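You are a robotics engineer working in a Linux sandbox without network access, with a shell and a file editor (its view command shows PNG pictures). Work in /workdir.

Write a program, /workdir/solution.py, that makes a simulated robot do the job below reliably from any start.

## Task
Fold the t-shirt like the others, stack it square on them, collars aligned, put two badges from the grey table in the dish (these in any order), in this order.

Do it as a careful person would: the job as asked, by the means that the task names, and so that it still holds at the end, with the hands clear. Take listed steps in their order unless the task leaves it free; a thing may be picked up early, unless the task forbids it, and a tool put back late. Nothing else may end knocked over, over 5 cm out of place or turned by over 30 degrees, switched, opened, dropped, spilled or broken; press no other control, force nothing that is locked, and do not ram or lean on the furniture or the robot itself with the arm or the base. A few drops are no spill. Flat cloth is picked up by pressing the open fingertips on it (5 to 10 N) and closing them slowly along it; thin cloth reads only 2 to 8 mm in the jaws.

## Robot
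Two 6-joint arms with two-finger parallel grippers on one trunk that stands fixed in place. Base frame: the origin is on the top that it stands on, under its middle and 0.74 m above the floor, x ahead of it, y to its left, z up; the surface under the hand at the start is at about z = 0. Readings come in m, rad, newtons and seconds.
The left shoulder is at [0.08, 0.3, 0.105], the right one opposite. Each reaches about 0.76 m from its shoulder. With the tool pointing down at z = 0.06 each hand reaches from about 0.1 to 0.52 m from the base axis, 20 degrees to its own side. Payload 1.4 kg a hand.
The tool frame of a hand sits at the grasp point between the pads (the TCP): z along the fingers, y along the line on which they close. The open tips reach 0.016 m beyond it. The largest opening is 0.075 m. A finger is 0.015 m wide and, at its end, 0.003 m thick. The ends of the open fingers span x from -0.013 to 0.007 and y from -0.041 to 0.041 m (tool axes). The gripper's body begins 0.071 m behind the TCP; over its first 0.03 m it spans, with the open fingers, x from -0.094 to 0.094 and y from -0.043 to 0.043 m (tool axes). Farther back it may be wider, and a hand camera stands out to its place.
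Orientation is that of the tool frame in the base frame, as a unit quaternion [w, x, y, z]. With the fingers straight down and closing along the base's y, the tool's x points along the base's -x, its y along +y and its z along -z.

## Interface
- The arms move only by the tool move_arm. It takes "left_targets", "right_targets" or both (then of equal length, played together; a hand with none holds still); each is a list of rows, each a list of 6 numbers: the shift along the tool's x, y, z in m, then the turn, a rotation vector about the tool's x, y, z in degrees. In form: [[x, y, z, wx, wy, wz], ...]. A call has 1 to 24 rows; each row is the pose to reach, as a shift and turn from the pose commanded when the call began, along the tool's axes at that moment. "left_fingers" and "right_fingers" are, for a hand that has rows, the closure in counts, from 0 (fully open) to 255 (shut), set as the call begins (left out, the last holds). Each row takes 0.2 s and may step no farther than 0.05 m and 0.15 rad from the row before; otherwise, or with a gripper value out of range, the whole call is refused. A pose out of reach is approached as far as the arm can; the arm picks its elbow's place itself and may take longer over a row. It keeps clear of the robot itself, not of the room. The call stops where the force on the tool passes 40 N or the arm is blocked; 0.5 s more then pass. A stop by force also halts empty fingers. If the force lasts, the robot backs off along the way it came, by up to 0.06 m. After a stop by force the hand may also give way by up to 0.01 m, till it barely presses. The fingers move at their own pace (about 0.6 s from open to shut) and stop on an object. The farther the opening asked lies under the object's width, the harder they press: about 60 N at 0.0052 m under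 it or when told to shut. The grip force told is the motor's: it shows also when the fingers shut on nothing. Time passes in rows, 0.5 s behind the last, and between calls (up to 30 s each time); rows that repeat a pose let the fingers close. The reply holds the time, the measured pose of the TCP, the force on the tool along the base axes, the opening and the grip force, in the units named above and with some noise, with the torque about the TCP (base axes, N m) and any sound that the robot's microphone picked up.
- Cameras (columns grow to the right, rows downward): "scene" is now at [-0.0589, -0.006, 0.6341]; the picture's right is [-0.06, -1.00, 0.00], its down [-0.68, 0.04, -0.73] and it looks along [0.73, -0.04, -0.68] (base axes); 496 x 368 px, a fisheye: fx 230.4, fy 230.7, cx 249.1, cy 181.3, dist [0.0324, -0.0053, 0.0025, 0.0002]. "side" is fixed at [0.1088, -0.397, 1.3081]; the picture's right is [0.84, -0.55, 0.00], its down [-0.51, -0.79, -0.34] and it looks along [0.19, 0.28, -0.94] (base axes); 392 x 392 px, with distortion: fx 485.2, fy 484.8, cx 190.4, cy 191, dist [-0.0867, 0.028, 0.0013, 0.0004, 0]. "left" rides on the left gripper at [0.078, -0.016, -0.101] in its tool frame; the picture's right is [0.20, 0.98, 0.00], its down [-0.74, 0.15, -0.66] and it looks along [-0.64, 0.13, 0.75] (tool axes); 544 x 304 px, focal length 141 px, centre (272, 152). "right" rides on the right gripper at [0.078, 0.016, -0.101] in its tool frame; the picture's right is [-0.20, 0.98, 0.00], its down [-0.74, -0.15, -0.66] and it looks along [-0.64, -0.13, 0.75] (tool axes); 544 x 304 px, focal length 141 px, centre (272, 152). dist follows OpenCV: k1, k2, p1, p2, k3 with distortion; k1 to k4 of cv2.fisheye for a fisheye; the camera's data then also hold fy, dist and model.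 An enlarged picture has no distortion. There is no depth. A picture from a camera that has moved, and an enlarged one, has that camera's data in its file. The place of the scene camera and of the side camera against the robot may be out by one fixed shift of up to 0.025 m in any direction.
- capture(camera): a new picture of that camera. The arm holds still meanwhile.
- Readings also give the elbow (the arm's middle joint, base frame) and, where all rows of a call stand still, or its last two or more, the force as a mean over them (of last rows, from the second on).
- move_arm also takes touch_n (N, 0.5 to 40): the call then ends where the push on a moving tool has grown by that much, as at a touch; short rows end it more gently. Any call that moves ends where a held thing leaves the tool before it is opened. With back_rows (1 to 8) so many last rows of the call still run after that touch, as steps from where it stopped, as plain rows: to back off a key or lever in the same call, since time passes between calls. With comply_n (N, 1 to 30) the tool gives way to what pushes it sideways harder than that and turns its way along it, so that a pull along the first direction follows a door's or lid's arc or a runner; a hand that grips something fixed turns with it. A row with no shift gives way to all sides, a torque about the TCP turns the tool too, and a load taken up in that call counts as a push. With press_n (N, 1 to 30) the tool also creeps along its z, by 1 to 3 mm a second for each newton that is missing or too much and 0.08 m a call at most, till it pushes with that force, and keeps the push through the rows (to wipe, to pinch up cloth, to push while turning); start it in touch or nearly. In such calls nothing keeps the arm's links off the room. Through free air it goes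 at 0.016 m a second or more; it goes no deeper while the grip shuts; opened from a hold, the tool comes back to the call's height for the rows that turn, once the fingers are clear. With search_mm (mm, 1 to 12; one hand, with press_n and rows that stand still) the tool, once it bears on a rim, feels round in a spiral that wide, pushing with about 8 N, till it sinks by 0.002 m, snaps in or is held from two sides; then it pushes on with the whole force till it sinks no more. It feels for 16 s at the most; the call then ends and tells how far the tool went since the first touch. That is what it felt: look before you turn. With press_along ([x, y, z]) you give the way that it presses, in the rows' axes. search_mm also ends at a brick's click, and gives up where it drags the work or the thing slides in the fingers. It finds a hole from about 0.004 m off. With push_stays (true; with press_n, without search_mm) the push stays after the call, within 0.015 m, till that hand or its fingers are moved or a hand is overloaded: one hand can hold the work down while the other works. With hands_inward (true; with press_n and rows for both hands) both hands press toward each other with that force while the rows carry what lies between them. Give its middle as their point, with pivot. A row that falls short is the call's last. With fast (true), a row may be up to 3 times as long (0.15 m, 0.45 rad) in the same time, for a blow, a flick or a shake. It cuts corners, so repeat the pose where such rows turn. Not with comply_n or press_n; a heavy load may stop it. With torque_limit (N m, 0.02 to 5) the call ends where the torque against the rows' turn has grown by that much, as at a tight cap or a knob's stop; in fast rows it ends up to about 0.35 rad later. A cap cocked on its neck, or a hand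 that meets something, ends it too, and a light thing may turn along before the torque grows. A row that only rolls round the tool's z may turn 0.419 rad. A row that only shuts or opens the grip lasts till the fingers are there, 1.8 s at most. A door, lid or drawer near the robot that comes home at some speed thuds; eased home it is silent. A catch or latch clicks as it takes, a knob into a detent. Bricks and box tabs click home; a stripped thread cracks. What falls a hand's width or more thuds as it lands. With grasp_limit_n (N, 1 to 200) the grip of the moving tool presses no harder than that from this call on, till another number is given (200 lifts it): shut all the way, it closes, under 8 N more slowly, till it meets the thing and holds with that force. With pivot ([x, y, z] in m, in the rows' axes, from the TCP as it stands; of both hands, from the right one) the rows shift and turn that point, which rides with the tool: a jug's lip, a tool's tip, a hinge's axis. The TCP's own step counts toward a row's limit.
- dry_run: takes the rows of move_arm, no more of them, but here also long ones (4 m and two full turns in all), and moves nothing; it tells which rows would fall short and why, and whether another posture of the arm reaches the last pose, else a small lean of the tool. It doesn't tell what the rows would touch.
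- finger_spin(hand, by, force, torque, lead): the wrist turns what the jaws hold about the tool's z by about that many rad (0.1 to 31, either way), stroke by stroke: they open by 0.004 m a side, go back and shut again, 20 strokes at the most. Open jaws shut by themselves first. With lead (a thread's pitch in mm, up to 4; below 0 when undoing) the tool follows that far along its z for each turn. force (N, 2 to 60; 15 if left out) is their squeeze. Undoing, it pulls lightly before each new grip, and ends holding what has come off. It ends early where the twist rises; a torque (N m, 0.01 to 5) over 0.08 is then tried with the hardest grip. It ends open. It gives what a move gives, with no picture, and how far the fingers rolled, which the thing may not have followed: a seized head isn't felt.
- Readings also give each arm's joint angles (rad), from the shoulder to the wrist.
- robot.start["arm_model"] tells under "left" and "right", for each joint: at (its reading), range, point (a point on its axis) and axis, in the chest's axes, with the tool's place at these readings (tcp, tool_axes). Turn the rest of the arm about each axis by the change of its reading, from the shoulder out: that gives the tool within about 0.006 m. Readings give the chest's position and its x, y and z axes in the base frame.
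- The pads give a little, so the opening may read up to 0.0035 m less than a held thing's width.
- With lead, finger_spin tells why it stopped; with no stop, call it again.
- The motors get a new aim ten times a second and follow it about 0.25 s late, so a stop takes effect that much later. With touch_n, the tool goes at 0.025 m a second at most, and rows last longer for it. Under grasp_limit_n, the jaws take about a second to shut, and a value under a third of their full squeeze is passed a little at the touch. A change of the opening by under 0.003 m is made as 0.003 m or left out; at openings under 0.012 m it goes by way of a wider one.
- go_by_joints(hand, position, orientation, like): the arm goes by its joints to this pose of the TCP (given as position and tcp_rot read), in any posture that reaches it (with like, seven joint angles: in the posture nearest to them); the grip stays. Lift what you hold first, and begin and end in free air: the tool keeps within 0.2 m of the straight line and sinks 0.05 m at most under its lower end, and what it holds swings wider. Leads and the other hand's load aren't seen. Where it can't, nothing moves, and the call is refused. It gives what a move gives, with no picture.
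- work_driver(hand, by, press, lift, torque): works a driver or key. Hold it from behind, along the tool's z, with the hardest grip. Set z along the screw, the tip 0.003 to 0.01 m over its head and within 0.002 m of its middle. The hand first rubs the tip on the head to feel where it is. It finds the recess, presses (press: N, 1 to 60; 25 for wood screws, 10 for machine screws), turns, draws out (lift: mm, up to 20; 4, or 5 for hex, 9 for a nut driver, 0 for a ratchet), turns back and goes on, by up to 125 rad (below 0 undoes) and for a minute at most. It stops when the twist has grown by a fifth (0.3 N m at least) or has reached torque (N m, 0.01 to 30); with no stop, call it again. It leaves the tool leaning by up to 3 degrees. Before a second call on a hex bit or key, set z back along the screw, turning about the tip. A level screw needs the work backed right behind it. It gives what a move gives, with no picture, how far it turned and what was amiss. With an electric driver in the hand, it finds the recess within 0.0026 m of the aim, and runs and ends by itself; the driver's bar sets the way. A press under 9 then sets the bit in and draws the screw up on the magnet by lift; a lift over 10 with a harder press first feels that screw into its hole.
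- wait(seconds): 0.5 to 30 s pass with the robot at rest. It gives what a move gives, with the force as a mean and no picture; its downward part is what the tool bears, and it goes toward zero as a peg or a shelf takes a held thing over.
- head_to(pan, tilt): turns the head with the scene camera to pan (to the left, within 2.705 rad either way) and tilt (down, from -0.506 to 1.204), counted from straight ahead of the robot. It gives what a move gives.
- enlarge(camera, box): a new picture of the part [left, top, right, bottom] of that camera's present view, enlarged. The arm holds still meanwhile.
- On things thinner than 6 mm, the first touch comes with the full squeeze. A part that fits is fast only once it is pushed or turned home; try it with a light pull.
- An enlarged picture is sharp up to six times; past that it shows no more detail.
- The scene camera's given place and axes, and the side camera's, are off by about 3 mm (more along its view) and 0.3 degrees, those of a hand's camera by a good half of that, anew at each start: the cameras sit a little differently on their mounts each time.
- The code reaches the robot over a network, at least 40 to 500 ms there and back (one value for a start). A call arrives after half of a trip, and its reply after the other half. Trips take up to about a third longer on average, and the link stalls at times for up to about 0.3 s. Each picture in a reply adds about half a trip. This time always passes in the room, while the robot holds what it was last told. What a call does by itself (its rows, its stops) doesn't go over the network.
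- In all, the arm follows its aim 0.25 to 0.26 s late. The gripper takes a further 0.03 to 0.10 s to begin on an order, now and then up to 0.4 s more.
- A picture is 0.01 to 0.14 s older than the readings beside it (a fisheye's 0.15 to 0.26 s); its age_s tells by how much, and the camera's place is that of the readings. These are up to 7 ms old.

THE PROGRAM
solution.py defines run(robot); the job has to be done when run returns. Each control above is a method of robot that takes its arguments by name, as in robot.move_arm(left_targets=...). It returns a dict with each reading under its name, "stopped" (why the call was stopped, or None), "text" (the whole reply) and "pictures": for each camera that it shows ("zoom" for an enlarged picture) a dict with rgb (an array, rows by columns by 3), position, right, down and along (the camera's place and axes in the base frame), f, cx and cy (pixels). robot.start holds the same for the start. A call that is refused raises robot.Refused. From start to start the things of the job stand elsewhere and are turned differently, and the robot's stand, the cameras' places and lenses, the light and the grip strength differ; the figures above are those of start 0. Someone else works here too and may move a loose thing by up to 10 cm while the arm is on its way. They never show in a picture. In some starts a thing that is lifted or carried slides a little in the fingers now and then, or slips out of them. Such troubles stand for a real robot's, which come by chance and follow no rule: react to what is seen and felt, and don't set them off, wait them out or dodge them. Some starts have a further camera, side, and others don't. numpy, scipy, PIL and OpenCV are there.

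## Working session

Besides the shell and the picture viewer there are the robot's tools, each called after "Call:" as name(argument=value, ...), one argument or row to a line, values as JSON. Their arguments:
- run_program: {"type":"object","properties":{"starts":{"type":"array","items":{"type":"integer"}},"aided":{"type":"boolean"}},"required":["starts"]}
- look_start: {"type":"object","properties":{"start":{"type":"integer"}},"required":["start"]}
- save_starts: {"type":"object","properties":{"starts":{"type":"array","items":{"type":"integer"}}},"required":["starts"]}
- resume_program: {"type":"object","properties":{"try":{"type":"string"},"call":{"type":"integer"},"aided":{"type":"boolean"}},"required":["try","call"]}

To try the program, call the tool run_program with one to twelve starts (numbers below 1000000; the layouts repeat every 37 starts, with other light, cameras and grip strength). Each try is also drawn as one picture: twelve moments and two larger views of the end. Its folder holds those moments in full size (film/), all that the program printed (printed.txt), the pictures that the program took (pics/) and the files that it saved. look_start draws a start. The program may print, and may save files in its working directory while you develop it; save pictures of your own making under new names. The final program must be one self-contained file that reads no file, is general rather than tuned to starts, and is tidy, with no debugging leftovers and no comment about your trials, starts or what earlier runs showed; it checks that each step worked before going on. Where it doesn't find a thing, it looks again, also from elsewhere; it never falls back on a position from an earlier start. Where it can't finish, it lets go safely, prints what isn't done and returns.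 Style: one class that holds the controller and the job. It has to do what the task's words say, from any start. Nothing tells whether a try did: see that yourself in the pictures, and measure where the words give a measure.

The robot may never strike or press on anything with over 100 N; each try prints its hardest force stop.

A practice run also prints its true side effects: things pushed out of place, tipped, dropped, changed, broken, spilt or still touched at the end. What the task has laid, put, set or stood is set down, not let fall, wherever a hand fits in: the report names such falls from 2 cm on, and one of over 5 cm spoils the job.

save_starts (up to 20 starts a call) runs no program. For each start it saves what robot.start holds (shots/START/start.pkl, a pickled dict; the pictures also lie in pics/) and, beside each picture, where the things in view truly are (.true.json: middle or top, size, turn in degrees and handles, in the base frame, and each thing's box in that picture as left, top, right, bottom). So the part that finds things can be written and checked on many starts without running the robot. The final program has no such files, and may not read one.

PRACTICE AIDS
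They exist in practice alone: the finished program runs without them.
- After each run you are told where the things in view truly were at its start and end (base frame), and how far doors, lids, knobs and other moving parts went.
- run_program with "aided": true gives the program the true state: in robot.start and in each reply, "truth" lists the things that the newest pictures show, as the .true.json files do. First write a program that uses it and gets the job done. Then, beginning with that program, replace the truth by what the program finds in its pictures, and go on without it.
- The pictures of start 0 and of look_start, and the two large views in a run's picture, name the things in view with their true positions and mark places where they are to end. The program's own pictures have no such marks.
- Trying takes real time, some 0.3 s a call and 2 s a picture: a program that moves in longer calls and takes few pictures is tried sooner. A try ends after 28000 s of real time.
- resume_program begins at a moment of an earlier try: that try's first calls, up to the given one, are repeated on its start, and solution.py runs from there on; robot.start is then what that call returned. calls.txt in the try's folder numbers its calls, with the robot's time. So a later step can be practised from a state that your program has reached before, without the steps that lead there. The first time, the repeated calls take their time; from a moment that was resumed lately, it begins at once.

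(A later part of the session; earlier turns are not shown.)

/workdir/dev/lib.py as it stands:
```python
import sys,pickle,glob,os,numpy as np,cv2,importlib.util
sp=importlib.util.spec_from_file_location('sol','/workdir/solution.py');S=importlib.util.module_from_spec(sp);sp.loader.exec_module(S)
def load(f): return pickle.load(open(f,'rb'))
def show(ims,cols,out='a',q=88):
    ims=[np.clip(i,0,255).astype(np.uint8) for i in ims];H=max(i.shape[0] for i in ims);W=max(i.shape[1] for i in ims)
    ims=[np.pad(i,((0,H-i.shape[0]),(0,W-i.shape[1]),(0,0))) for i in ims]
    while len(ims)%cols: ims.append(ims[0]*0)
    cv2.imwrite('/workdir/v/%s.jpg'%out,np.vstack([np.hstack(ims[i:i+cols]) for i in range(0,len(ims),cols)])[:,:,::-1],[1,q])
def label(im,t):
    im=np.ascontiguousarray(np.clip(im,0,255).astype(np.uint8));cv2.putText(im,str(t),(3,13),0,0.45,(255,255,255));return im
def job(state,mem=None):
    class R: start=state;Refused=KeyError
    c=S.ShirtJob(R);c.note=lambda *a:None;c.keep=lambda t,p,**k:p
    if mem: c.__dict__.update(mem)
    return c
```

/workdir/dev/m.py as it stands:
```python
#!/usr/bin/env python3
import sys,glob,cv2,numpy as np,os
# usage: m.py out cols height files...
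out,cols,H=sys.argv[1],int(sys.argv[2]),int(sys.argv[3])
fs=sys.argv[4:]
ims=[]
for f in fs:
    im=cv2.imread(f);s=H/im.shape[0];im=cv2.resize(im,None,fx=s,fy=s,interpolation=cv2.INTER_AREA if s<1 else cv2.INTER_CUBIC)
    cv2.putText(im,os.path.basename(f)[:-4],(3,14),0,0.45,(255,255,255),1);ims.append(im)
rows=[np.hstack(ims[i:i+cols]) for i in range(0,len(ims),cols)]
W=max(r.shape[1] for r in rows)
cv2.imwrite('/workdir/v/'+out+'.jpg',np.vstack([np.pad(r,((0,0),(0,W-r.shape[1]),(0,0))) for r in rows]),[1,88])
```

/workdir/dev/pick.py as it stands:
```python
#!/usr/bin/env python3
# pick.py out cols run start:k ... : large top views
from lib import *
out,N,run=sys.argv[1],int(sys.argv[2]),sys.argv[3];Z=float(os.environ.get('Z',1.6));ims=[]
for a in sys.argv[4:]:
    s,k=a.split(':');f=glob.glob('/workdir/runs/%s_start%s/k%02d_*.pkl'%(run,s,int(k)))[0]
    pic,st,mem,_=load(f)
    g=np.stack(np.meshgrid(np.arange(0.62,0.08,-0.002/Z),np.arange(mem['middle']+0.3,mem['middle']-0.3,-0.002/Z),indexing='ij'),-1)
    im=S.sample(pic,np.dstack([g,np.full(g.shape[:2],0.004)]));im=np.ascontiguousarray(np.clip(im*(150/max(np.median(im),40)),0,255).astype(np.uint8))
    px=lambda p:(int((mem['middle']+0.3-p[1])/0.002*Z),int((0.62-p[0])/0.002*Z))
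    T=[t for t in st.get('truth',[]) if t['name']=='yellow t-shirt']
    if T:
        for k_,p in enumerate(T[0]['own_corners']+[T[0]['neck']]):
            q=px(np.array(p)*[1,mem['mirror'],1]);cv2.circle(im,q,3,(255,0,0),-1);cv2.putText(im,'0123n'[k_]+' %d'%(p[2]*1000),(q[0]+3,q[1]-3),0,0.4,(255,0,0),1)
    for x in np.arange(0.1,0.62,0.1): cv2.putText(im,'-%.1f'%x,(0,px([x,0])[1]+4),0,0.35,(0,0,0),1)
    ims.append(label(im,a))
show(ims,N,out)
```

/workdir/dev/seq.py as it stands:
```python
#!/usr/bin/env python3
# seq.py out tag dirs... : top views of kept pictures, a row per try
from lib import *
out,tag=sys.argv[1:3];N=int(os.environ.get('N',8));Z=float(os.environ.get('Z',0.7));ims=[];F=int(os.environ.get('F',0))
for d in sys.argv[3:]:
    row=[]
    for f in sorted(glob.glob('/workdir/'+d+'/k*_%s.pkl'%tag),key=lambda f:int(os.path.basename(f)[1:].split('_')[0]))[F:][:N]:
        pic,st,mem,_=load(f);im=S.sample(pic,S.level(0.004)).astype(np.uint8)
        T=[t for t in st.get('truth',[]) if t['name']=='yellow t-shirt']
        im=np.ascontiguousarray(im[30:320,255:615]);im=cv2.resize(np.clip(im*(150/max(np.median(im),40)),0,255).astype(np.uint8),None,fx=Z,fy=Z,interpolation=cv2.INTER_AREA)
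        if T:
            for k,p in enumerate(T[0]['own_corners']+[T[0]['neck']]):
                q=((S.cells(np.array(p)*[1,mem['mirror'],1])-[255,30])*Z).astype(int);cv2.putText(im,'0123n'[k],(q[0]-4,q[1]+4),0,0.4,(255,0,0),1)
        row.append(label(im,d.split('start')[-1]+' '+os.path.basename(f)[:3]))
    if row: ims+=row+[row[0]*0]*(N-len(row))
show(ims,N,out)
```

```bash
cd /workdir/dev; N=9 Z=0.6 F=1 python3 seq.py a shirt runs/043_start{0,5,2,3}; ls ../runs/043_start0 | head -80; cat fake.py; cat t_flow.py
```

```text
calls.txt
film
film.png
k01_survey.jpg
k01_survey.pkl
k02_survey.jpg
k02_survey.pkl
k03_survey.jpg
k03_survey.pkl
k04_pile.jpg
k04_pile.pkl
k05_pile.jpg
k05_pile.pkl
k06_pile.jpg
k06_pile.pkl
k07_pile.jpg
k07_pile.pkl
k08_things.jpg
k08_things.pkl
k09_carried.jpg
k09_carried.pkl
k10_things.jpg
k10_things.pkl
k11_carried.jpg
k11_carried.pkl
k12_things.jpg
k12_things.pkl
k13_shirt.jpg
k13_shirt.pkl
k14_shirt.jpg
k14_shirt.pkl
k15_hang.jpg
k15_hang.pkl
k16_shirt.jpg
k16_shirt.pkl
k17_hang.jpg
k17_hang.pkl
k18_hang.jpg
k18_hang.pkl
k19_shirt.jpg
k19_shirt.pkl
k20_hang.jpg
k20_hang.pkl
k21_shirt.jpg
k21_shirt.pkl
k22_shirt.jpg
k22_shirt.pkl
k23_shirt.jpg
k23_shirt.pkl
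k24_shirt.jpg
k24_shirt.pkl
k25_shirt.jpg
k25_shirt.pkl
k26_shirt.jpg
k26_shirt.pkl
k27_shirt.jpg
k27_shirt.pkl
k28_shirt.jpg
k28_shirt.pkl
k29_shirt.jpg
k29_shirt.pkl
k30_pile.jpg
k30_pile.pkl
k31_pile.jpg
k31_pile.pkl
k32_pile.jpg
k32_pile.pkl
k33_pile.jpg
k33_pile.pkl
k34_shirt.jpg
k34_shirt.pkl
k35_hang.jpg
k35_hang.pkl
k36_hang.jpg
k36_hang.pkl
k37_stack.jpg
k37_stack.pkl
log.txt
pics
printed.txt
# kinematic stand-in for the robot, to catch plain coding errors offline
from lib import *
from scipy.spatial.transform import Rotation as Rot
class Fake:
    Refused=KeyError
    def __init__(s,start):
        s.start=dict(start);s.st={k:v for k,v in start.items() if k.startswith(('left_','right_'))};s.st.update(time_s=0,text='',stopped=None);s.n=0
    def move_arm(s,**a):
        for h in S.HANDS:
            if h+'_targets' in a:
                rows=np.array(a[h+'_targets']);assert 1<=len(rows)<=24
                k=3 if a.get('fast') else 1
                prev=np.zeros(6)
                for r in rows:
                    assert np.linalg.norm(r[:3]-prev[:3])<=0.05*k+1e-6,(r,prev)
                    assert (Rot.from_rotvec(r[3:],degrees=True)*Rot.from_rotvec(prev[3:],degrees=True).inv()).magnitude()<=0.15*k+1e-6
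                    prev=r
                w,x,y,z=s.st[h+'_tcp_rot'];R=Rot.from_quat([x,y,z,w])
                s.st[h+'_position']=(np.array(s.st[h+'_position'])+R.apply(r[:3])).tolist()
                x,y,z,w=(R*Rot.from_rotvec(r[3:],degrees=True)).as_quat();s.st[h+'_tcp_rot']=[w,x,y,z]
                if h+'_fingers' in a: s.st[h+'_finger_gap']=max(0.003,0.075*(1-a[h+'_fingers']/255))
                n=len(rows)
        s.st['time_s']+=0.2*n+0.5
        return dict(s.st)
    def dry_run(s,**a):
        for v in a.values(): assert len(v)<=24
        return {'text':'ok'}
from fake import *
np.set_printoptions(precision=2,suppress=True,linewidth=200)
ims=[]
for f in sorted(glob.glob('/workdir/runs/%s*/k*_shirt.pkl'%sys.argv[1])):
    pic,st,mem,_=load(f);r=Fake(st);c=S.ShirtJob(r);c.__dict__.update(mem);c.note=lambda *a:None;c.keep=lambda t,p:p;c.info=lambda h:'';c.shirt=lambda:'';c.calls=0
    c.close_up=lambda p:pic;c.sag=lambda:0.0;v=c.see_shirt(0.004)
    ch=c.next_holds(v,[],[])
    if not ch: continue
    for l,rr,k in ch:
        g=c.plan_lay(l,rr,k=='hem')
        if g: break
    if not g: print('none',f);continue
    e=c.lay(g,k=='hem');c.park();c.let_go()
    if c.flat_pose(v['cloth']):
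        for sd in -1,1:
            try: c.fold_side(c.flat_pose(v['cloth'])[0],sd)
            except RuntimeError as e: print(f[-25:],e)
    im=np.ascontiguousarray(S.sample(pic,S.level(0.004)).clip(0,255).astype(np.uint8))
    for h,col in zip(S.HANDS,((255,0,0),(0,0,255))):
        p,R=g[h];cv2.line(im,*[tuple(S.cells(p+s*0.02*R[:,1]).astype(int).tolist()) for s in(1,-1)],col,2)
    ims.append(label(cv2.resize(im[30:320,255:615],None,fx=0.68,fy=0.68),f[f.index('start')+5:-10]+' '+k+' %.4f'%S.area(v['stripes'])))
show(ims,8,'a')
```

View /workdir/v/a.jpg

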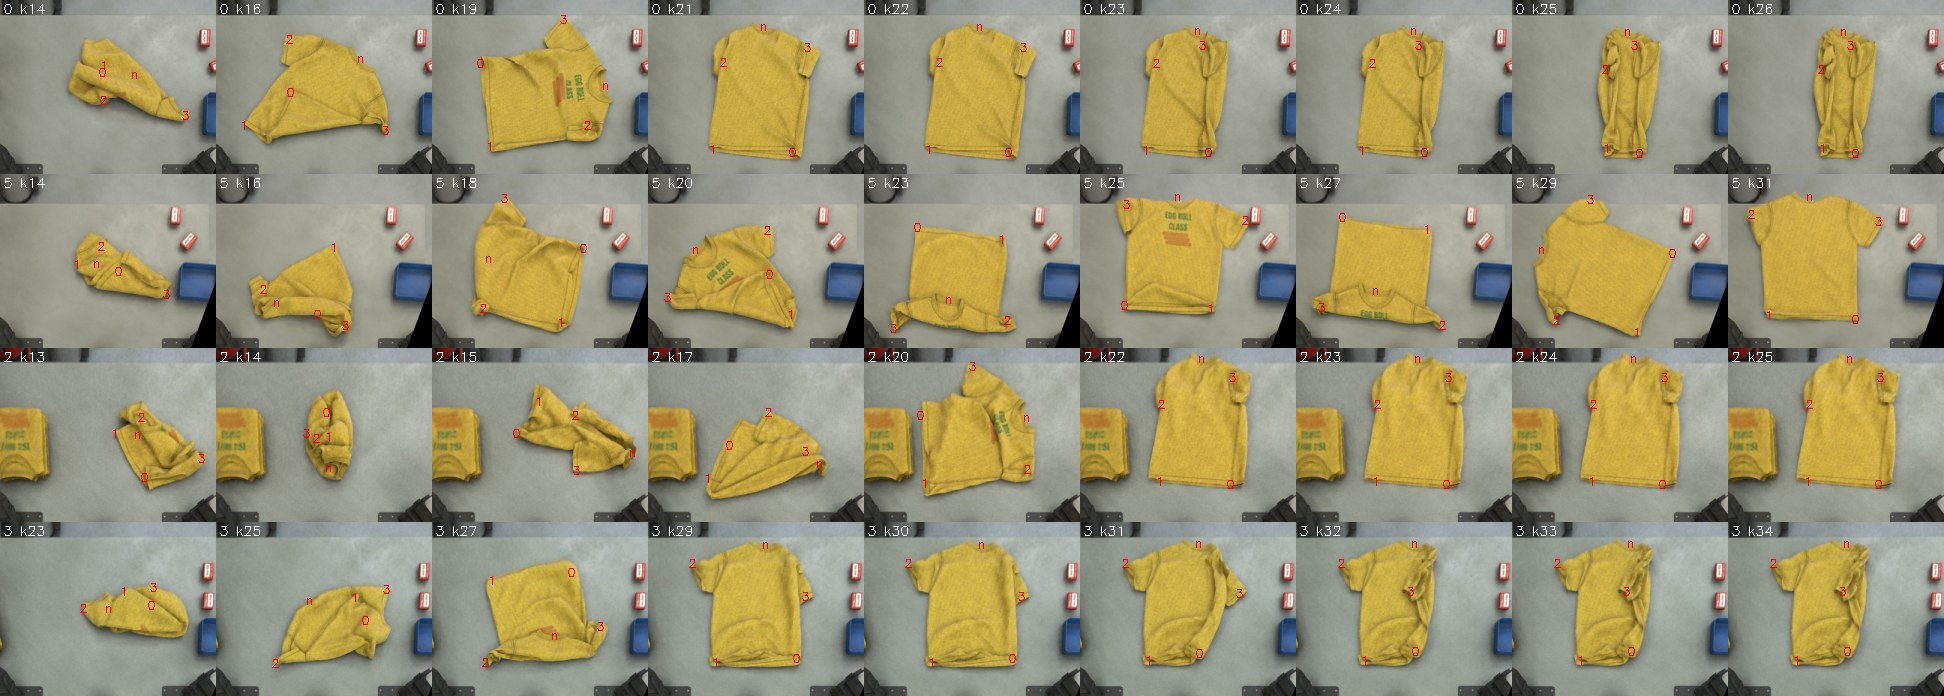

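```bash
cd /workdir/dev; Z=1.5 python3 pick.py b 4 043 0:21 0:23 0:25 0:27 0:29; for s in 34 2 3 5 22; do echo == $s; grep -A14 unfolded ../runs/043_start$s/log.txt | cut -c1-220; done
```

```text
== 34
[   82|  368| 67] unfolded 67
[   82|  369| 68] profile -1 [-0.0, -0.001] [[-0.144, 0.154], [-0.148, 0.147], [-0.153, 0.15], [-0.2, 0.159], [-0.232, 0.159]]
[   82|  369| 69] side -1 ('right', 'left') (0.45, 0.62) [0.339, 0.156] [0.06, 0.142]
[   94|  416| 74] pinch r p[0.465, -0.219, 0.018] f[-3.5, 0.2, 3.8] gap0.0019 l p[0.185, -0.191, 0.028] f[-1.1, 3.6, 4.9] gap0.0037
[  106|  485| 81] profile -1 [0.011, 0.067] [[-0.135, 0.058], [-0.139, 0.056], [-0.146, 0.067], [-0.194, 0.072], [-0.223, 0.092]]
[  106|  486| 82] profile 1 [0.01, 0.067] [[-0.058, 0.135], [-0.056, 0.139], [-0.067, 0.146], [-0.072, 0.194], [-0.092, 0.223]]
[  106|  487| 83] no side ('left', 'right') left hand would fall short: row 11, 12 (row 11: the arm would meet the other arm; short by 0.027 m and 0.035 rad; another posture of the arm reaches the last pose)
[  106|  487| 84] no side ('left', 'right') left hand would fall short: row 11, 12 (row 11: the arm would meet the other arm; short by 0.019 m and 0.017 rad; another posture of the arm reaches the last pose)
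[  106|  487| 84] FAIL fold_side the hands cannot reach the shirt's side
[  112|  493| 91] profile 1 [0.01, 0.067] [[-0.058, 0.135], [-0.056, 0.139], [-0.067, 0.146], [-0.072, 0.193], [-0.092, 0.223]]
[  112|  493| 92] no side ('left', 'right') left hand would fall short: row 11, 12 (row 11: the arm would meet the other arm; short by 0.025 m and 0.035 rad; another posture of the arm reaches the last pose)
[  112|  493| 93] no side ('left', 'right') left hand would fall short: row 11, 12 (row 11: the arm would meet the other arm; short by 0.011 m and 0.017 rad; another posture of the arm reaches the last pose)
[  112|  493| 93] FAIL fold_side the hands cannot reach the shirt's side
[  118|  499|100] profile 1 [0.011, 0.068] [[-0.058, 0.136], [-0.056, 0.139], [-0.067, 0.146], [-0.072, 0.194], [-0.092, 0.223]]
[  118|  499|101] no side ('left', 'right') left hand would fall short: row 11, 12 (row 11: the arm would meet the other arm; short by 0.011 m and 0.017 rad; another posture of the arm reaches the last pose)
== 2
[  233| 1000|135] unfolded 135
[  233| 1002|136] profile -1 [0.0, -0.0] [[-0.16, 0.148], [-0.152, 0.15], [-0.141, 0.147], [-0.154, 0.135], [-0.127, 0.146]]
[  233| 1003|137] no side ('right', 'left') ture of the arm reaches the last pose)
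right hand would fall short: row 5, 6 (row 5: the arm would meet the other arm; short by 0.021 m and 0.052 rad; another posture of the arm reaches the last pose)
[  233| 1004|138] no side ('right', 'left') ture of the arm reaches the last pose)
right hand would fall short: row 5, 7 (row 5: the arm would meet the other arm; short by 0.024 m and 0.052 rad; another posture of the arm reaches the last pose)
[  233| 1004|138] FAIL fold_side the hands cannot reach the shirt's side
[  242| 1011|145] profile -1 [-0.0, 0.001] [[-0.16, 0.148], [-0.152, 0.15], [-0.141, 0.147], [-0.154, 0.135], [-0.126, 0.146]]
[  242| 1012|146] no side ('right', 'left') sture of the arm reaches the last pose)
right hand would fall short: row 5, 6 (row 5: the arm would meet the other arm; short by 0.01 m and 0.017 rad; another posture of the arm reaches the last pose)
[  242| 1012|147] no side ('right', 'left') re of the arm reaches the last pose)
right hand would fall short: row 5, 6, 7 (row 5: the arm would meet the other arm; short by 0.034 m and 0.07 rad; another posture of the arm reaches the last pose)
[  242| 1012|147] FAIL fold_side the hands cannot reach the shirt's side
[  250| 1020|154] profile -1 [-0.0, -0.0] [[-0.16, 0.148], [-0.151, 0.151], [-0.141, 0.147], [-0.154, 0.135], [-0.126, 0.146]]
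[  250| 1020|155] no side ('right', 'left') ture of the arm reaches the last pose)
== 3
[  285|  733|217] unfolded 217
[  285|  734|218] profile -1 [-0.0, 0.0] [[-0.136, 0.157], [-0.144, 0.151], [-0.146, 0.137], [-0.21, 0.166], [-0.16, 0.124]]
[  285|  734|219] side -1 ('right', 'left') (0.45, 0.62) [0.347, 0.116] [0.059, 0.145]
[  297|  787|224] pinch r p[0.487, -0.15, 0.019] f[-0.1, 1.4, 5.5] gap0.0032 l p[0.192, -0.159, 0.03] f[-1.2, 3.7, 4.0] gap0.0029
[  304|  829|231] profile -1 [0.003, 0.037] [[-0.135, 0.06], [-0.142, 0.087], [-0.145, 0.107], [-0.208, 0.174], [-0.163, 0.102]]
[  304|  829|232] side -1 ('right', 'left') (0.45, 0.62) [0.28, 0.159] None
[  312|  858|236] pinch r p[0.416, -0.188, 0.019] f[-2.8, -1.0, 3.2] gap0.0040
[  320|  902|242] profile -1 [0.004, 0.05] [[-0.134, 0.06], [-0.141, 0.078], [-0.145, 0.084], [-0.209, 0.082], [-0.164, 0.07]]
[  320|  904|243] profile 1 [0.005, 0.051] [[-0.061, 0.135], [-0.078, 0.141], [-0.084, 0.145], [-0.082, 0.209], [-0.07, 0.164]]
[  320|  904|244] no side ('left', 'right') left hand would fall short: row 10, 11, 12 (row 10: the arm would meet the other arm; short by 0.008 m and 0.0 rad; another posture of the arm reaches the last pose)
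[  320|  904|245] no side ('left', 'right') left hand would fall short: row 11, 12 (row 11: the arm would meet the other arm; short by 0.05 m and 0.052 rad; another posture of the arm reaches the last pose)
[  320|  904|245] FAIL fold_side the hands cannot reach the shirt's side
[  326|  909|252] profile 1 [0.004, 0.05] [[-0.061, 0.135], [-0.078, 0.142], [-0.084, 0.145], [-0.082, 0.209], [-0.07, 0.164]]
[  326|  910|253] no side ('left', 'right') left hand would fall short: row 10, 11, 12 (row 10: the arm would meet the other arm; short by 0.008 m and 0.0 rad; another posture of the arm reaches the last pose)
[  326|  910|254] no side ('left', 'right') left hand would fall short: row 11, 12 (row 11: the arm would meet the other arm; short by 0.051 m and 0.052 rad; another posture of the arm reaches the last pose)
== 5
[  304| 1236|206] unfolded 206
[  304| 1237|207] profile -1 [-0.0, -0.0] [[-0.15, 0.154], [-0.151, 0.152], [-0.155, 0.153], [-0.175, 0.209], [-0.202, 0.214]]
[  304| 1237|208] side -1 ('right', 'left') (0.45, 0.62) [0.33, 0.223] [0.033, 0.144]
[  316| 1284|213] pinch r p[0.485, -0.151, 0.018] f[-2.3, -1.8, 3.8] gap0.0042 l p[0.181, -0.082, 0.029] f[-0.4, 2.6, 7.4] gap0.0036
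[  326| 1330|220] profile -1 [0.001, 0.071] [[-0.14, 0.054], [-0.14, 0.058], [-0.143, 0.065], [-0.172, 0.071], [-0.189, 0.08]]
[  326| 1331|221] profile 1 [0.001, 0.071] [[-0.054, 0.14], [-0.058, 0.14], [-0.065, 0.143], [-0.071, 0.172], [-0.08, 0.189]]
[  326| 1331|222] no side ('left', 'right') left hand would fall short: row 11, 12 (row 11: the arm would meet the other arm; short by 0.03 m and 0.052 rad; another posture of the arm reaches the last pose)
[  326| 1332|223] side 1 ('left', 'right') (0.0, 0.62) [0.342, 0.182] [0.032, 0.116]
[  336| 1360|228] pinch l p[0.485, 0.25, 0.019] f[4.1, -0.3, 5.3] gap0.0037 r p[0.182, 0.188, 0.024] f[-0.1, -0.7, 3.6] gap0.0041
[  339| 1379|229] short l p[0.487, 0.09, 0.061] f[-7.7, 4.7, -1.0] gap0.0036 r p[0.177, 0.132, 0.032] f[0.3, 1.1, 0.3] gap0.0041 ['left hand out of reach, approached as far as the arm can: row 11 (row 11: the arm would m
[  339| 1379|229] FAIL fold_side the arm fell short
[  346| 1398|237] profile 1 [-0.015, 0.018] [[-0.06, 0.1], [-0.06, 0.082], [-0.067, 0.079], [-0.069, 0.083], [-0.074, 0.088]]
[  346| 1399|238] strip [0.338, 0.08, 0.0] -0.02 0.406 0.158 238
[  359| 1446|243] pinch l p[0.525, 0.124, 0.023] f[3.7, 0.2, 5.8] gap0.0034 r p[0.524, 0.028, 0.018] f[-0.2, -0.5, 4.4] gap0.0038
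[  362| 1464|245] hem -0.054
== 22
[  353| 1331|212] unfolded 212
[  353| 1332|213] profile -1 [0.0, -0.0] [[-0.143, 0.157], [-0.147, 0.151], [-0.151, 0.145], [-0.21, 0.189], [-0.207, 0.187]]
[  353| 1333|214] side -1 ('right', 'left') (0.45, 0.62) [0.325, 0.202] [0.048, 0.149]
[  367| 1375|219] pinch r p[0.445, -0.163, 0.019] f[1.1, 0.8, 7.7] gap0.0042 l p[0.172, -0.093, 0.022] f[-0.1, 0.1, 5.4] gap0.0038
[  382| 1445|226] profile -1 [0.006, 0.054] [[-0.138, 0.073], [-0.142, 0.077], [-0.149, 0.076], [-0.211, 0.073], [-0.194, 0.074]]
[  382| 1447|227] profile 1 [0.006, 0.054] [[-0.073, 0.138], [-0.077, 0.142], [-0.076, 0.149], [-0.073, 0.211], [-0.074, 0.194]]
[  382| 1448|228] no side ('left', 'right') left hand would fall short: row 10, 11, 12 (row 10: the arm would meet the other arm; short by 0.011 m and 0.017 rad; another posture of the arm reaches the last pose)
[  382| 1448|229] no side ('left', 'right') left hand would fall short: row 10, 11, 12 (row 10: the arm would meet the other arm; short by 0.055 m and 0.052 rad; another posture of the arm reaches the last pose)
[  382| 1448|229] FAIL fold_side the hands cannot reach the shirt's side
[  391| 1456|236] profile 1 [0.006, 0.055] [[-0.073, 0.138], [-0.077, 0.142], [-0.076, 0.148], [-0.073, 0.211], [-0.074, 0.194]]
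[  391| 1457|237] no side ('left', 'right') left hand would fall short: row 10, 11, 12 (row 10: the arm would meet the other arm; short by 0.008 m and 0.0 rad; another posture of the arm reaches the last pose)
[  391| 1458|238] no side ('left', 'right') left hand would fall short: row 10, 11, 12 (row 10: the arm would meet the other arm; short by 0.055 m and 0.052 rad; another posture of the arm reaches the last pose)
[  391| 1458|238] FAIL fold_side the hands cannot reach the shirt's side
[  400| 1466|245] profile 1 [0.006, 0.054] [[-0.073, 0.138], [-0.077, 0.142], [-0.076, 0.149], [-0.073, 0.211], [-0.074, 0.195]]
[  400| 1466|246] no side ('left', 'right') left hand would fall short: row 10, 11, 12 (row 10: the arm would meet the other arm; short by 0.007 m and 0.0 rad; another posture of the arm reaches the last pose)
```

View /workdir/v/b.jpg

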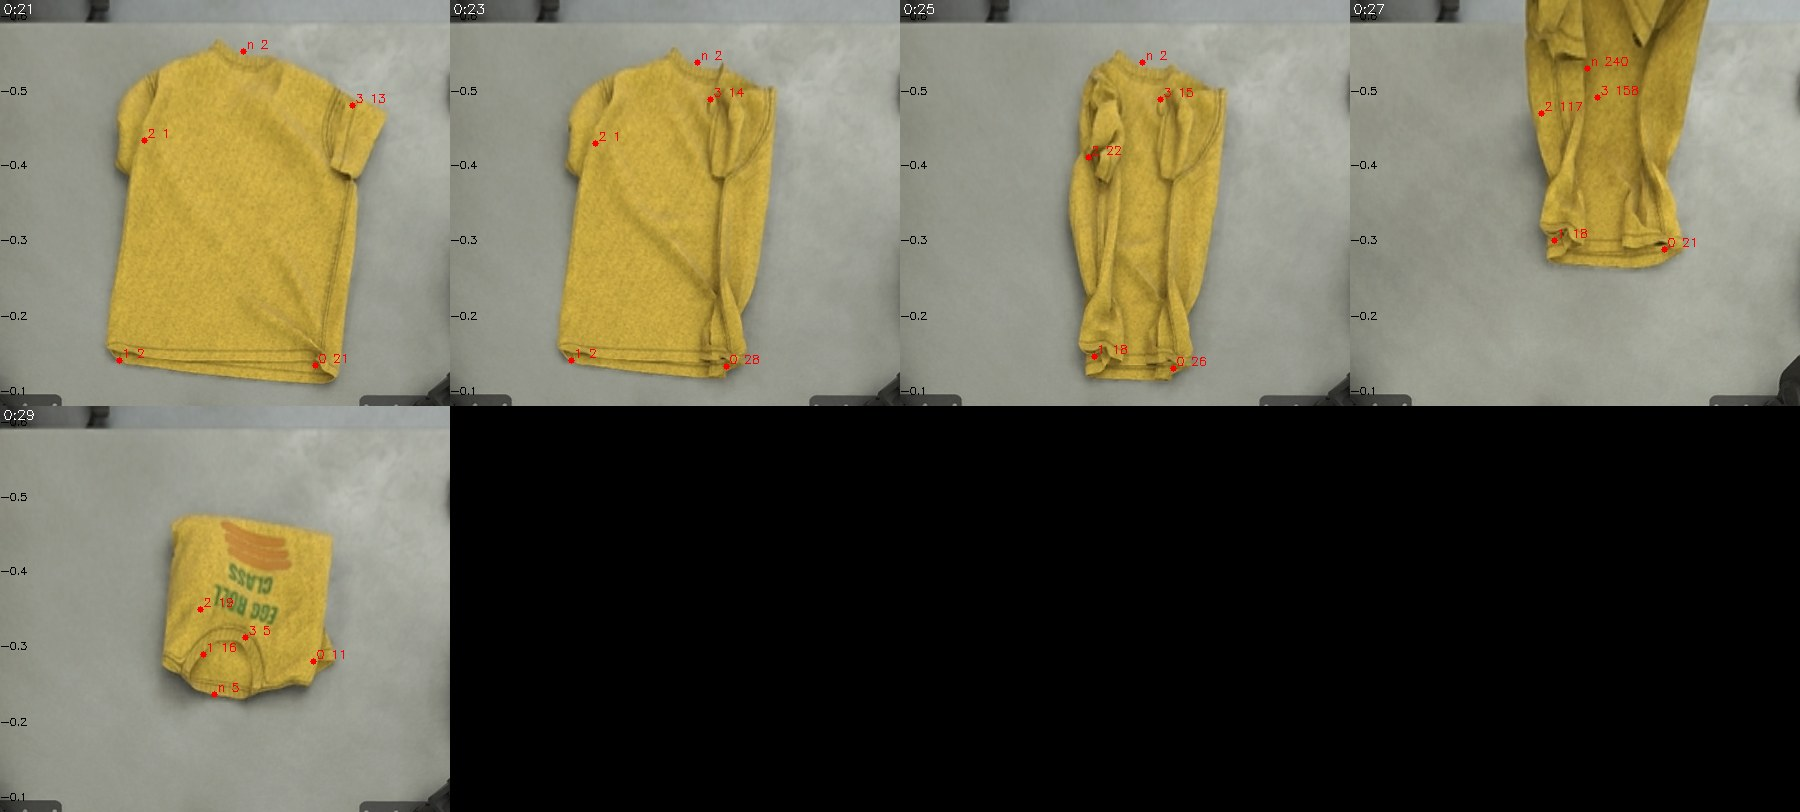

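```bash
cd /workdir; for s in 26 3; do echo == $s; grep -E "things|took|put |touched|FAIL" runs/043_start$s/log.txt | head -22 | cut -c1-250; done; grep -h survey runs/043_start*/log.txt | cut -c1-200; cd dev; python3 m.py a 4 480 $(ls ../runs/043_start26/k*things.jpg | head -4) $(ls ../runs/043_start3/k*things.jpg | head -4)
```

```text
== 26
[   30|   29| 23] things [0.477, -0.259, 0.858] [[0.155, -0.15, 2.912], [0.154, -0.057, 3.184]] 0.0 [('d', 0.481, -0.26, 0.015, -2.3), ('b', 0.155, -0.149, 0.008, 2.93), ('b', 0.153, -0.057, 0.008, 0.07)]
[   38|   36| 30] took r p[0.156, -0.151, 0.019] f[-1.2, 0.9, 4.8] gap0.0330
[   44|   42| 34] put r p[0.357, -0.23, 0.019] f[-0.8, 0.2, 1.5] gap0.0330
[   48|   47| 38] things [0.478, -0.261, 0.816] [[0.351, -0.232, 0.011], [0.154, -0.057, 3.185]] 0.0 [('d', 0.481, -0.26, 0.015, -2.3), ('b', 0.352, -0.232, 0.008, -3.11), ('b', 0.153, -0.057, 0.008, 0.07)]
[   56|   53| 45] took r p[0.351, -0.233, 0.02] f[-2.4, 0.2, 0.7] gap0.0330
[   61|   57| 49] put r p[0.356, -0.23, 0.02] f[0.7, -0.4, 2.2] gap0.0330
[   65|   61| 53] things [0.479, -0.261, 0.777] [[0.356, -0.234, 3.137], [0.154, -0.057, 3.185]] 0.0 [('d', 0.481, -0.26, 0.015, -2.3), ('b', 0.357, -0.232, 0.008, 3.14), ('b', 0.153, -0.057, 0.008, 0.07)]
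[   73|   67| 60] took r p[0.356, -0.235, 0.021] f[-0.9, 1.4, 2.4] gap0.0332
[   77|   72| 64] put r p[0.364, -0.235, 0.021] f[1.0, -0.7, 4.7] gap0.0332
[   82|   77| 68] things [0.479, -0.261, 0.858] [[0.367, -0.238, -0.037], [0.154, -0.057, 3.182]] 0.0 [('d', 0.481, -0.26, 0.015, -2.3), ('b', 0.367, -0.237, 0.008, 3.12), ('b', 0.153, -0.057, 0.008, 0.07)]
[   90|   84| 75] took r p[0.153, -0.056, 0.021] f[1.2, -0.8, 2.6] gap0.0332
[   95|   90| 79] put r p[0.244, -0.194, 0.02] f[-1.9, 1.2, 0.8] gap0.0332
[  100|   97| 83] things [0.479, -0.26, 0.824] [[0.367, -0.239, 3.092], [0.239, -0.198, 0.018]] 0.0 [('d', 0.481, -0.26, 0.015, -2.3), ('b', 0.367, -0.237, 0.008, 3.12), ('b', 0.239, -0.197, 0.008, 0.02)]
[  108|  105| 90] took r p[0.241, -0.198, 0.021] f[-2.6, 0.8, 0.0] gap0.0332
[  113|  110| 94] put r p[0.244, -0.194, 0.021] f[-1.5, 0.5, 1.8] gap0.0332
[  118|  114| 98] things [0.478, -0.26, 0.795] [[0.367, -0.238, 3.091], [0.243, -0.198, 3.137]] 0.0 [('d', 0.481, -0.26, 0.015, -2.3), ('b', 0.367, -0.237, 0.008, 3.12), ('b', 0.244, -0.197, 0.008, -0.0)]
[  126|  122|105] took r p[0.244, -0.199, 0.02] f[0.7, -0.1, 3.6] gap0.0330
[  131|  129|109] put r p[0.244, -0.193, 0.02] f[2.1, 0.2, 4.4] gap0.0330
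[  136|  134|113] things [0.479, -0.261, 0.775] [[0.366, -0.238, 3.095], [0.244, -0.197, 3.128]] 0.0 [('d', 0.481, -0.26, 0.015, -2.3), ('b', 0.367, -0.237, 0.008, 3.12), ('b', 0.245, -0.197, 0.008, -0.0)]
[  145|  142|120] took r p[0.245, -0.199, 0.02] f[2.4, -1.3, 0.7] gap0.0330
[  149|  148|124] put r p[0.244, -0.193, 0.02] f[-0.2, 0.6, 1.5] gap0.0330
[  154|  152|128] things [0.479, -0.261, 0.776] [[0.367, -0.238, 3.095], [0.246, -0.197, 3.129]] 0.0 [('d', 0.481, -0.26, 0.015, -2.3), ('b', 0.367, -0.237, 0.008, 3.12), ('b', 0.246, -0.197, 0.008, -0.0)]
== 3
[   28|   28| 23] things [0.279, -0.208, 1.456] [[0.163, -0.006, 1.833], [0.458, -0.166, 1.702]] 0.0 [('d', 0.278, -0.208, 0.015, 1.45), ('b', 0.462, -0.165, 0.008, 2.08), ('b', 0.162, -0.005, 0.008, 1.83)]
[   36|   34| 30] took r p[0.164, -0.005, 0.021] f[0.3, -2.8, 1.1] gap0.0331
[   43|   42| 34] put r p[0.37, -0.35, 0.021] f[0.4, -0.4, 2.2] gap0.0331
[   47|   45| 38] things [0.279, -0.208, 1.453] [[0.374, -0.349, 0.052], [0.458, -0.166, 1.764]] 0.0 [('d', 0.278, -0.208, 0.015, 1.45), ('b', 0.372, -0.35, 0.008, -0.05), ('b', 0.462, -0.165, 0.008, 2.08)]
[   55|   51| 45] took r p[0.465, -0.164, 0.02] f[-0.1, -0.2, -0.1] gap0.0000
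[   61|   56| 49] things [0.279, -0.208, 1.448] [[0.374, -0.349, 0.042], [0.375, -0.139, 2.053]] 0.0 [('d', 0.278, -0.208, 0.015, 1.45), ('b', 0.372, -0.35, 0.008, -0.05), ('b', 0.376, -0.139, 0.008, 2.11)]
[   67|   62| 55] touched r p[0.375, -0.138, 0.046] f[-2.1, -1.9, 0.2] gap0.0749
[   68|   63| 56] touched r p[0.375, -0.139, 0.046] f[0.5, -0.4, 0.7] gap0.0749
[   73|   68| 60] things [0.279, -0.207, 1.457] [[0.376, -0.139, 2.031], [0.374, -0.349, 3.195]] 0.0 [('d', 0.277, -0.208, 0.015, 1.45), ('b', 0.372, -0.35, 0.008, -0.05), ('b', 0.376, -0.139, 0.008, 2.11)]
[   79|   73| 66] touched r p[0.376, -0.138, 0.046] f[-3.3, -0.7, -0.1] gap0.0749
[   80|   74| 67] touched r p[0.375, -0.139, 0.046] f[0.6, -0.2, 2.2] gap0.0749
[   84|   79| 71] things [0.278, -0.207, 1.444] [[0.375, -0.139, 2.053], [0.374, -0.349, 0.051]] 0.0 [('d', 0.277, -0.207, 0.015, 1.45), ('b', 0.372, -0.35, 0.008, -0.05), ('b', 0.376, -0.139, 0.008, 2.11)]
[   90|   84| 77] touched r p[0.377, -0.138, 0.046] f[-3.3, -1.7, -0.4] gap0.0749
[   91|   85| 78] touched r p[0.376, -0.138, 0.046] f[-3.4, -2.4, 0.0] gap0.0749
[   96|   89| 82] things [0.277, -0.207, 1.451] [[0.375, -0.139, 2.054], [0.374, -0.349, 0.056]] 0.0 [('d', 0.277, -0.207, 0.015, 1.45), ('b', 0.372, -0.35, 0.008, -0.05), ('b', 0.376, -0.139, 0.008, 2.11)]
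[  101|   95| 88] touched r p[0.376, -0.138, 0.046] f[-3.8, -1.3, -0.5] gap0.0749
[  102|   95| 89] touched r p[0.375, -0.139, 0.046] f[-3.9, -2.3, -0.1] gap0.0749
[  107|  100| 93] things [0.277, -0.206, 1.448] [[0.375, -0.139, 2.052], [0.374, -0.349, 3.195]] 0.0 [('d', 0.277, -0.207, 0.015, 1.45), ('b', 0.372, -0.35, 0.008, -0.05), ('b', 0.376, -0.139, 0.008, 2.11)]
[  113|  106| 99] touched r p[0.377, -0.14, 0.046] f[-4.5, -2.9, 0.5] gap0.0749
[  114|  107|100] touched r p[0.377, -0.14, 0.047] f[-4.1, -2.5, 0.1] gap0.0749
[  120|  112|104] things [0.277, -0.207, 1.438] [[0.375, -0.139, 2.053], [0.374, -0.349, 3.193]] 0.0 [('d', 0.276, -0.207, 0.015, 1.45), ('b', 0.372, -0.35, 0.008, -0.05), ('b', 0.376, -0.139, 0.008, 2.11)]
[  126|  117|110] touched r p[0.376, -0.139, 0.046] f[-0.6, -0.2, 0.2] gap0.0749
[   11|   11| 12] survey [-0.004, 0.001, -0.015] 0.596 0.682 -0.512 [0.352, 0.473, 0.379] 0.875
[   10|   11| 12] survey [-0.006, -0.015, -0.017] 0.498 0.686 -0.508 [0.295, 0.319, -0.344] 1.0
[   13|   13| 12] survey [-0.009, -0.003, -0.012] 0.596 0.486 -0.708 [0.385, 0.146, -0.186] 1.0
[   12|   12| 12] survey [-0.01, -0.003, -0.014] 0.496 0.488 -0.706 [0.297, 0.21, 6.294] 1.0
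[   11|   11| 12] survey [-0.004, -0.006, -0.017] 0.652 0.358 -0.836 [0.167, -0.56, 3.485] 0.975
[   12|   11| 12] survey [0.003, -0.006, -0.013] 0.544 0.836 -0.358 [0.235, 0.608, -0.487] 1.0
[    9|   10| 12] survey [-0.003, 0.01, -0.015] 0.65 0.358 -0.836 [0.252, -0.576, 3.358] 0.975
[    9|   11| 12] survey [0.008, 0.003, -0.013] 0.594 0.684 -0.51 [0.282, 0.432, 0.229] 0.875
[    9|   10| 12] survey [-0.01, -0.0, -0.014] 0.548 0.436 -0.758 [0.267, 0.235, 0.033] 1.0
[   10|   11| 12] survey [-0.003, 0.01, -0.016] 0.548 0.834 -0.36 [0.347, 0.627, 0.401] 0.875
[   11|   11| 12] survey [-0.006, -0.006, -0.011] 0.546 0.536 -0.658 [0.318, 0.255, 0.44] 1.0
[   13|   12| 12] survey [0.009, 0.009, -0.018] 0.546 0.834 -0.36 [0.338, 0.52, 0.428] 0.9
```

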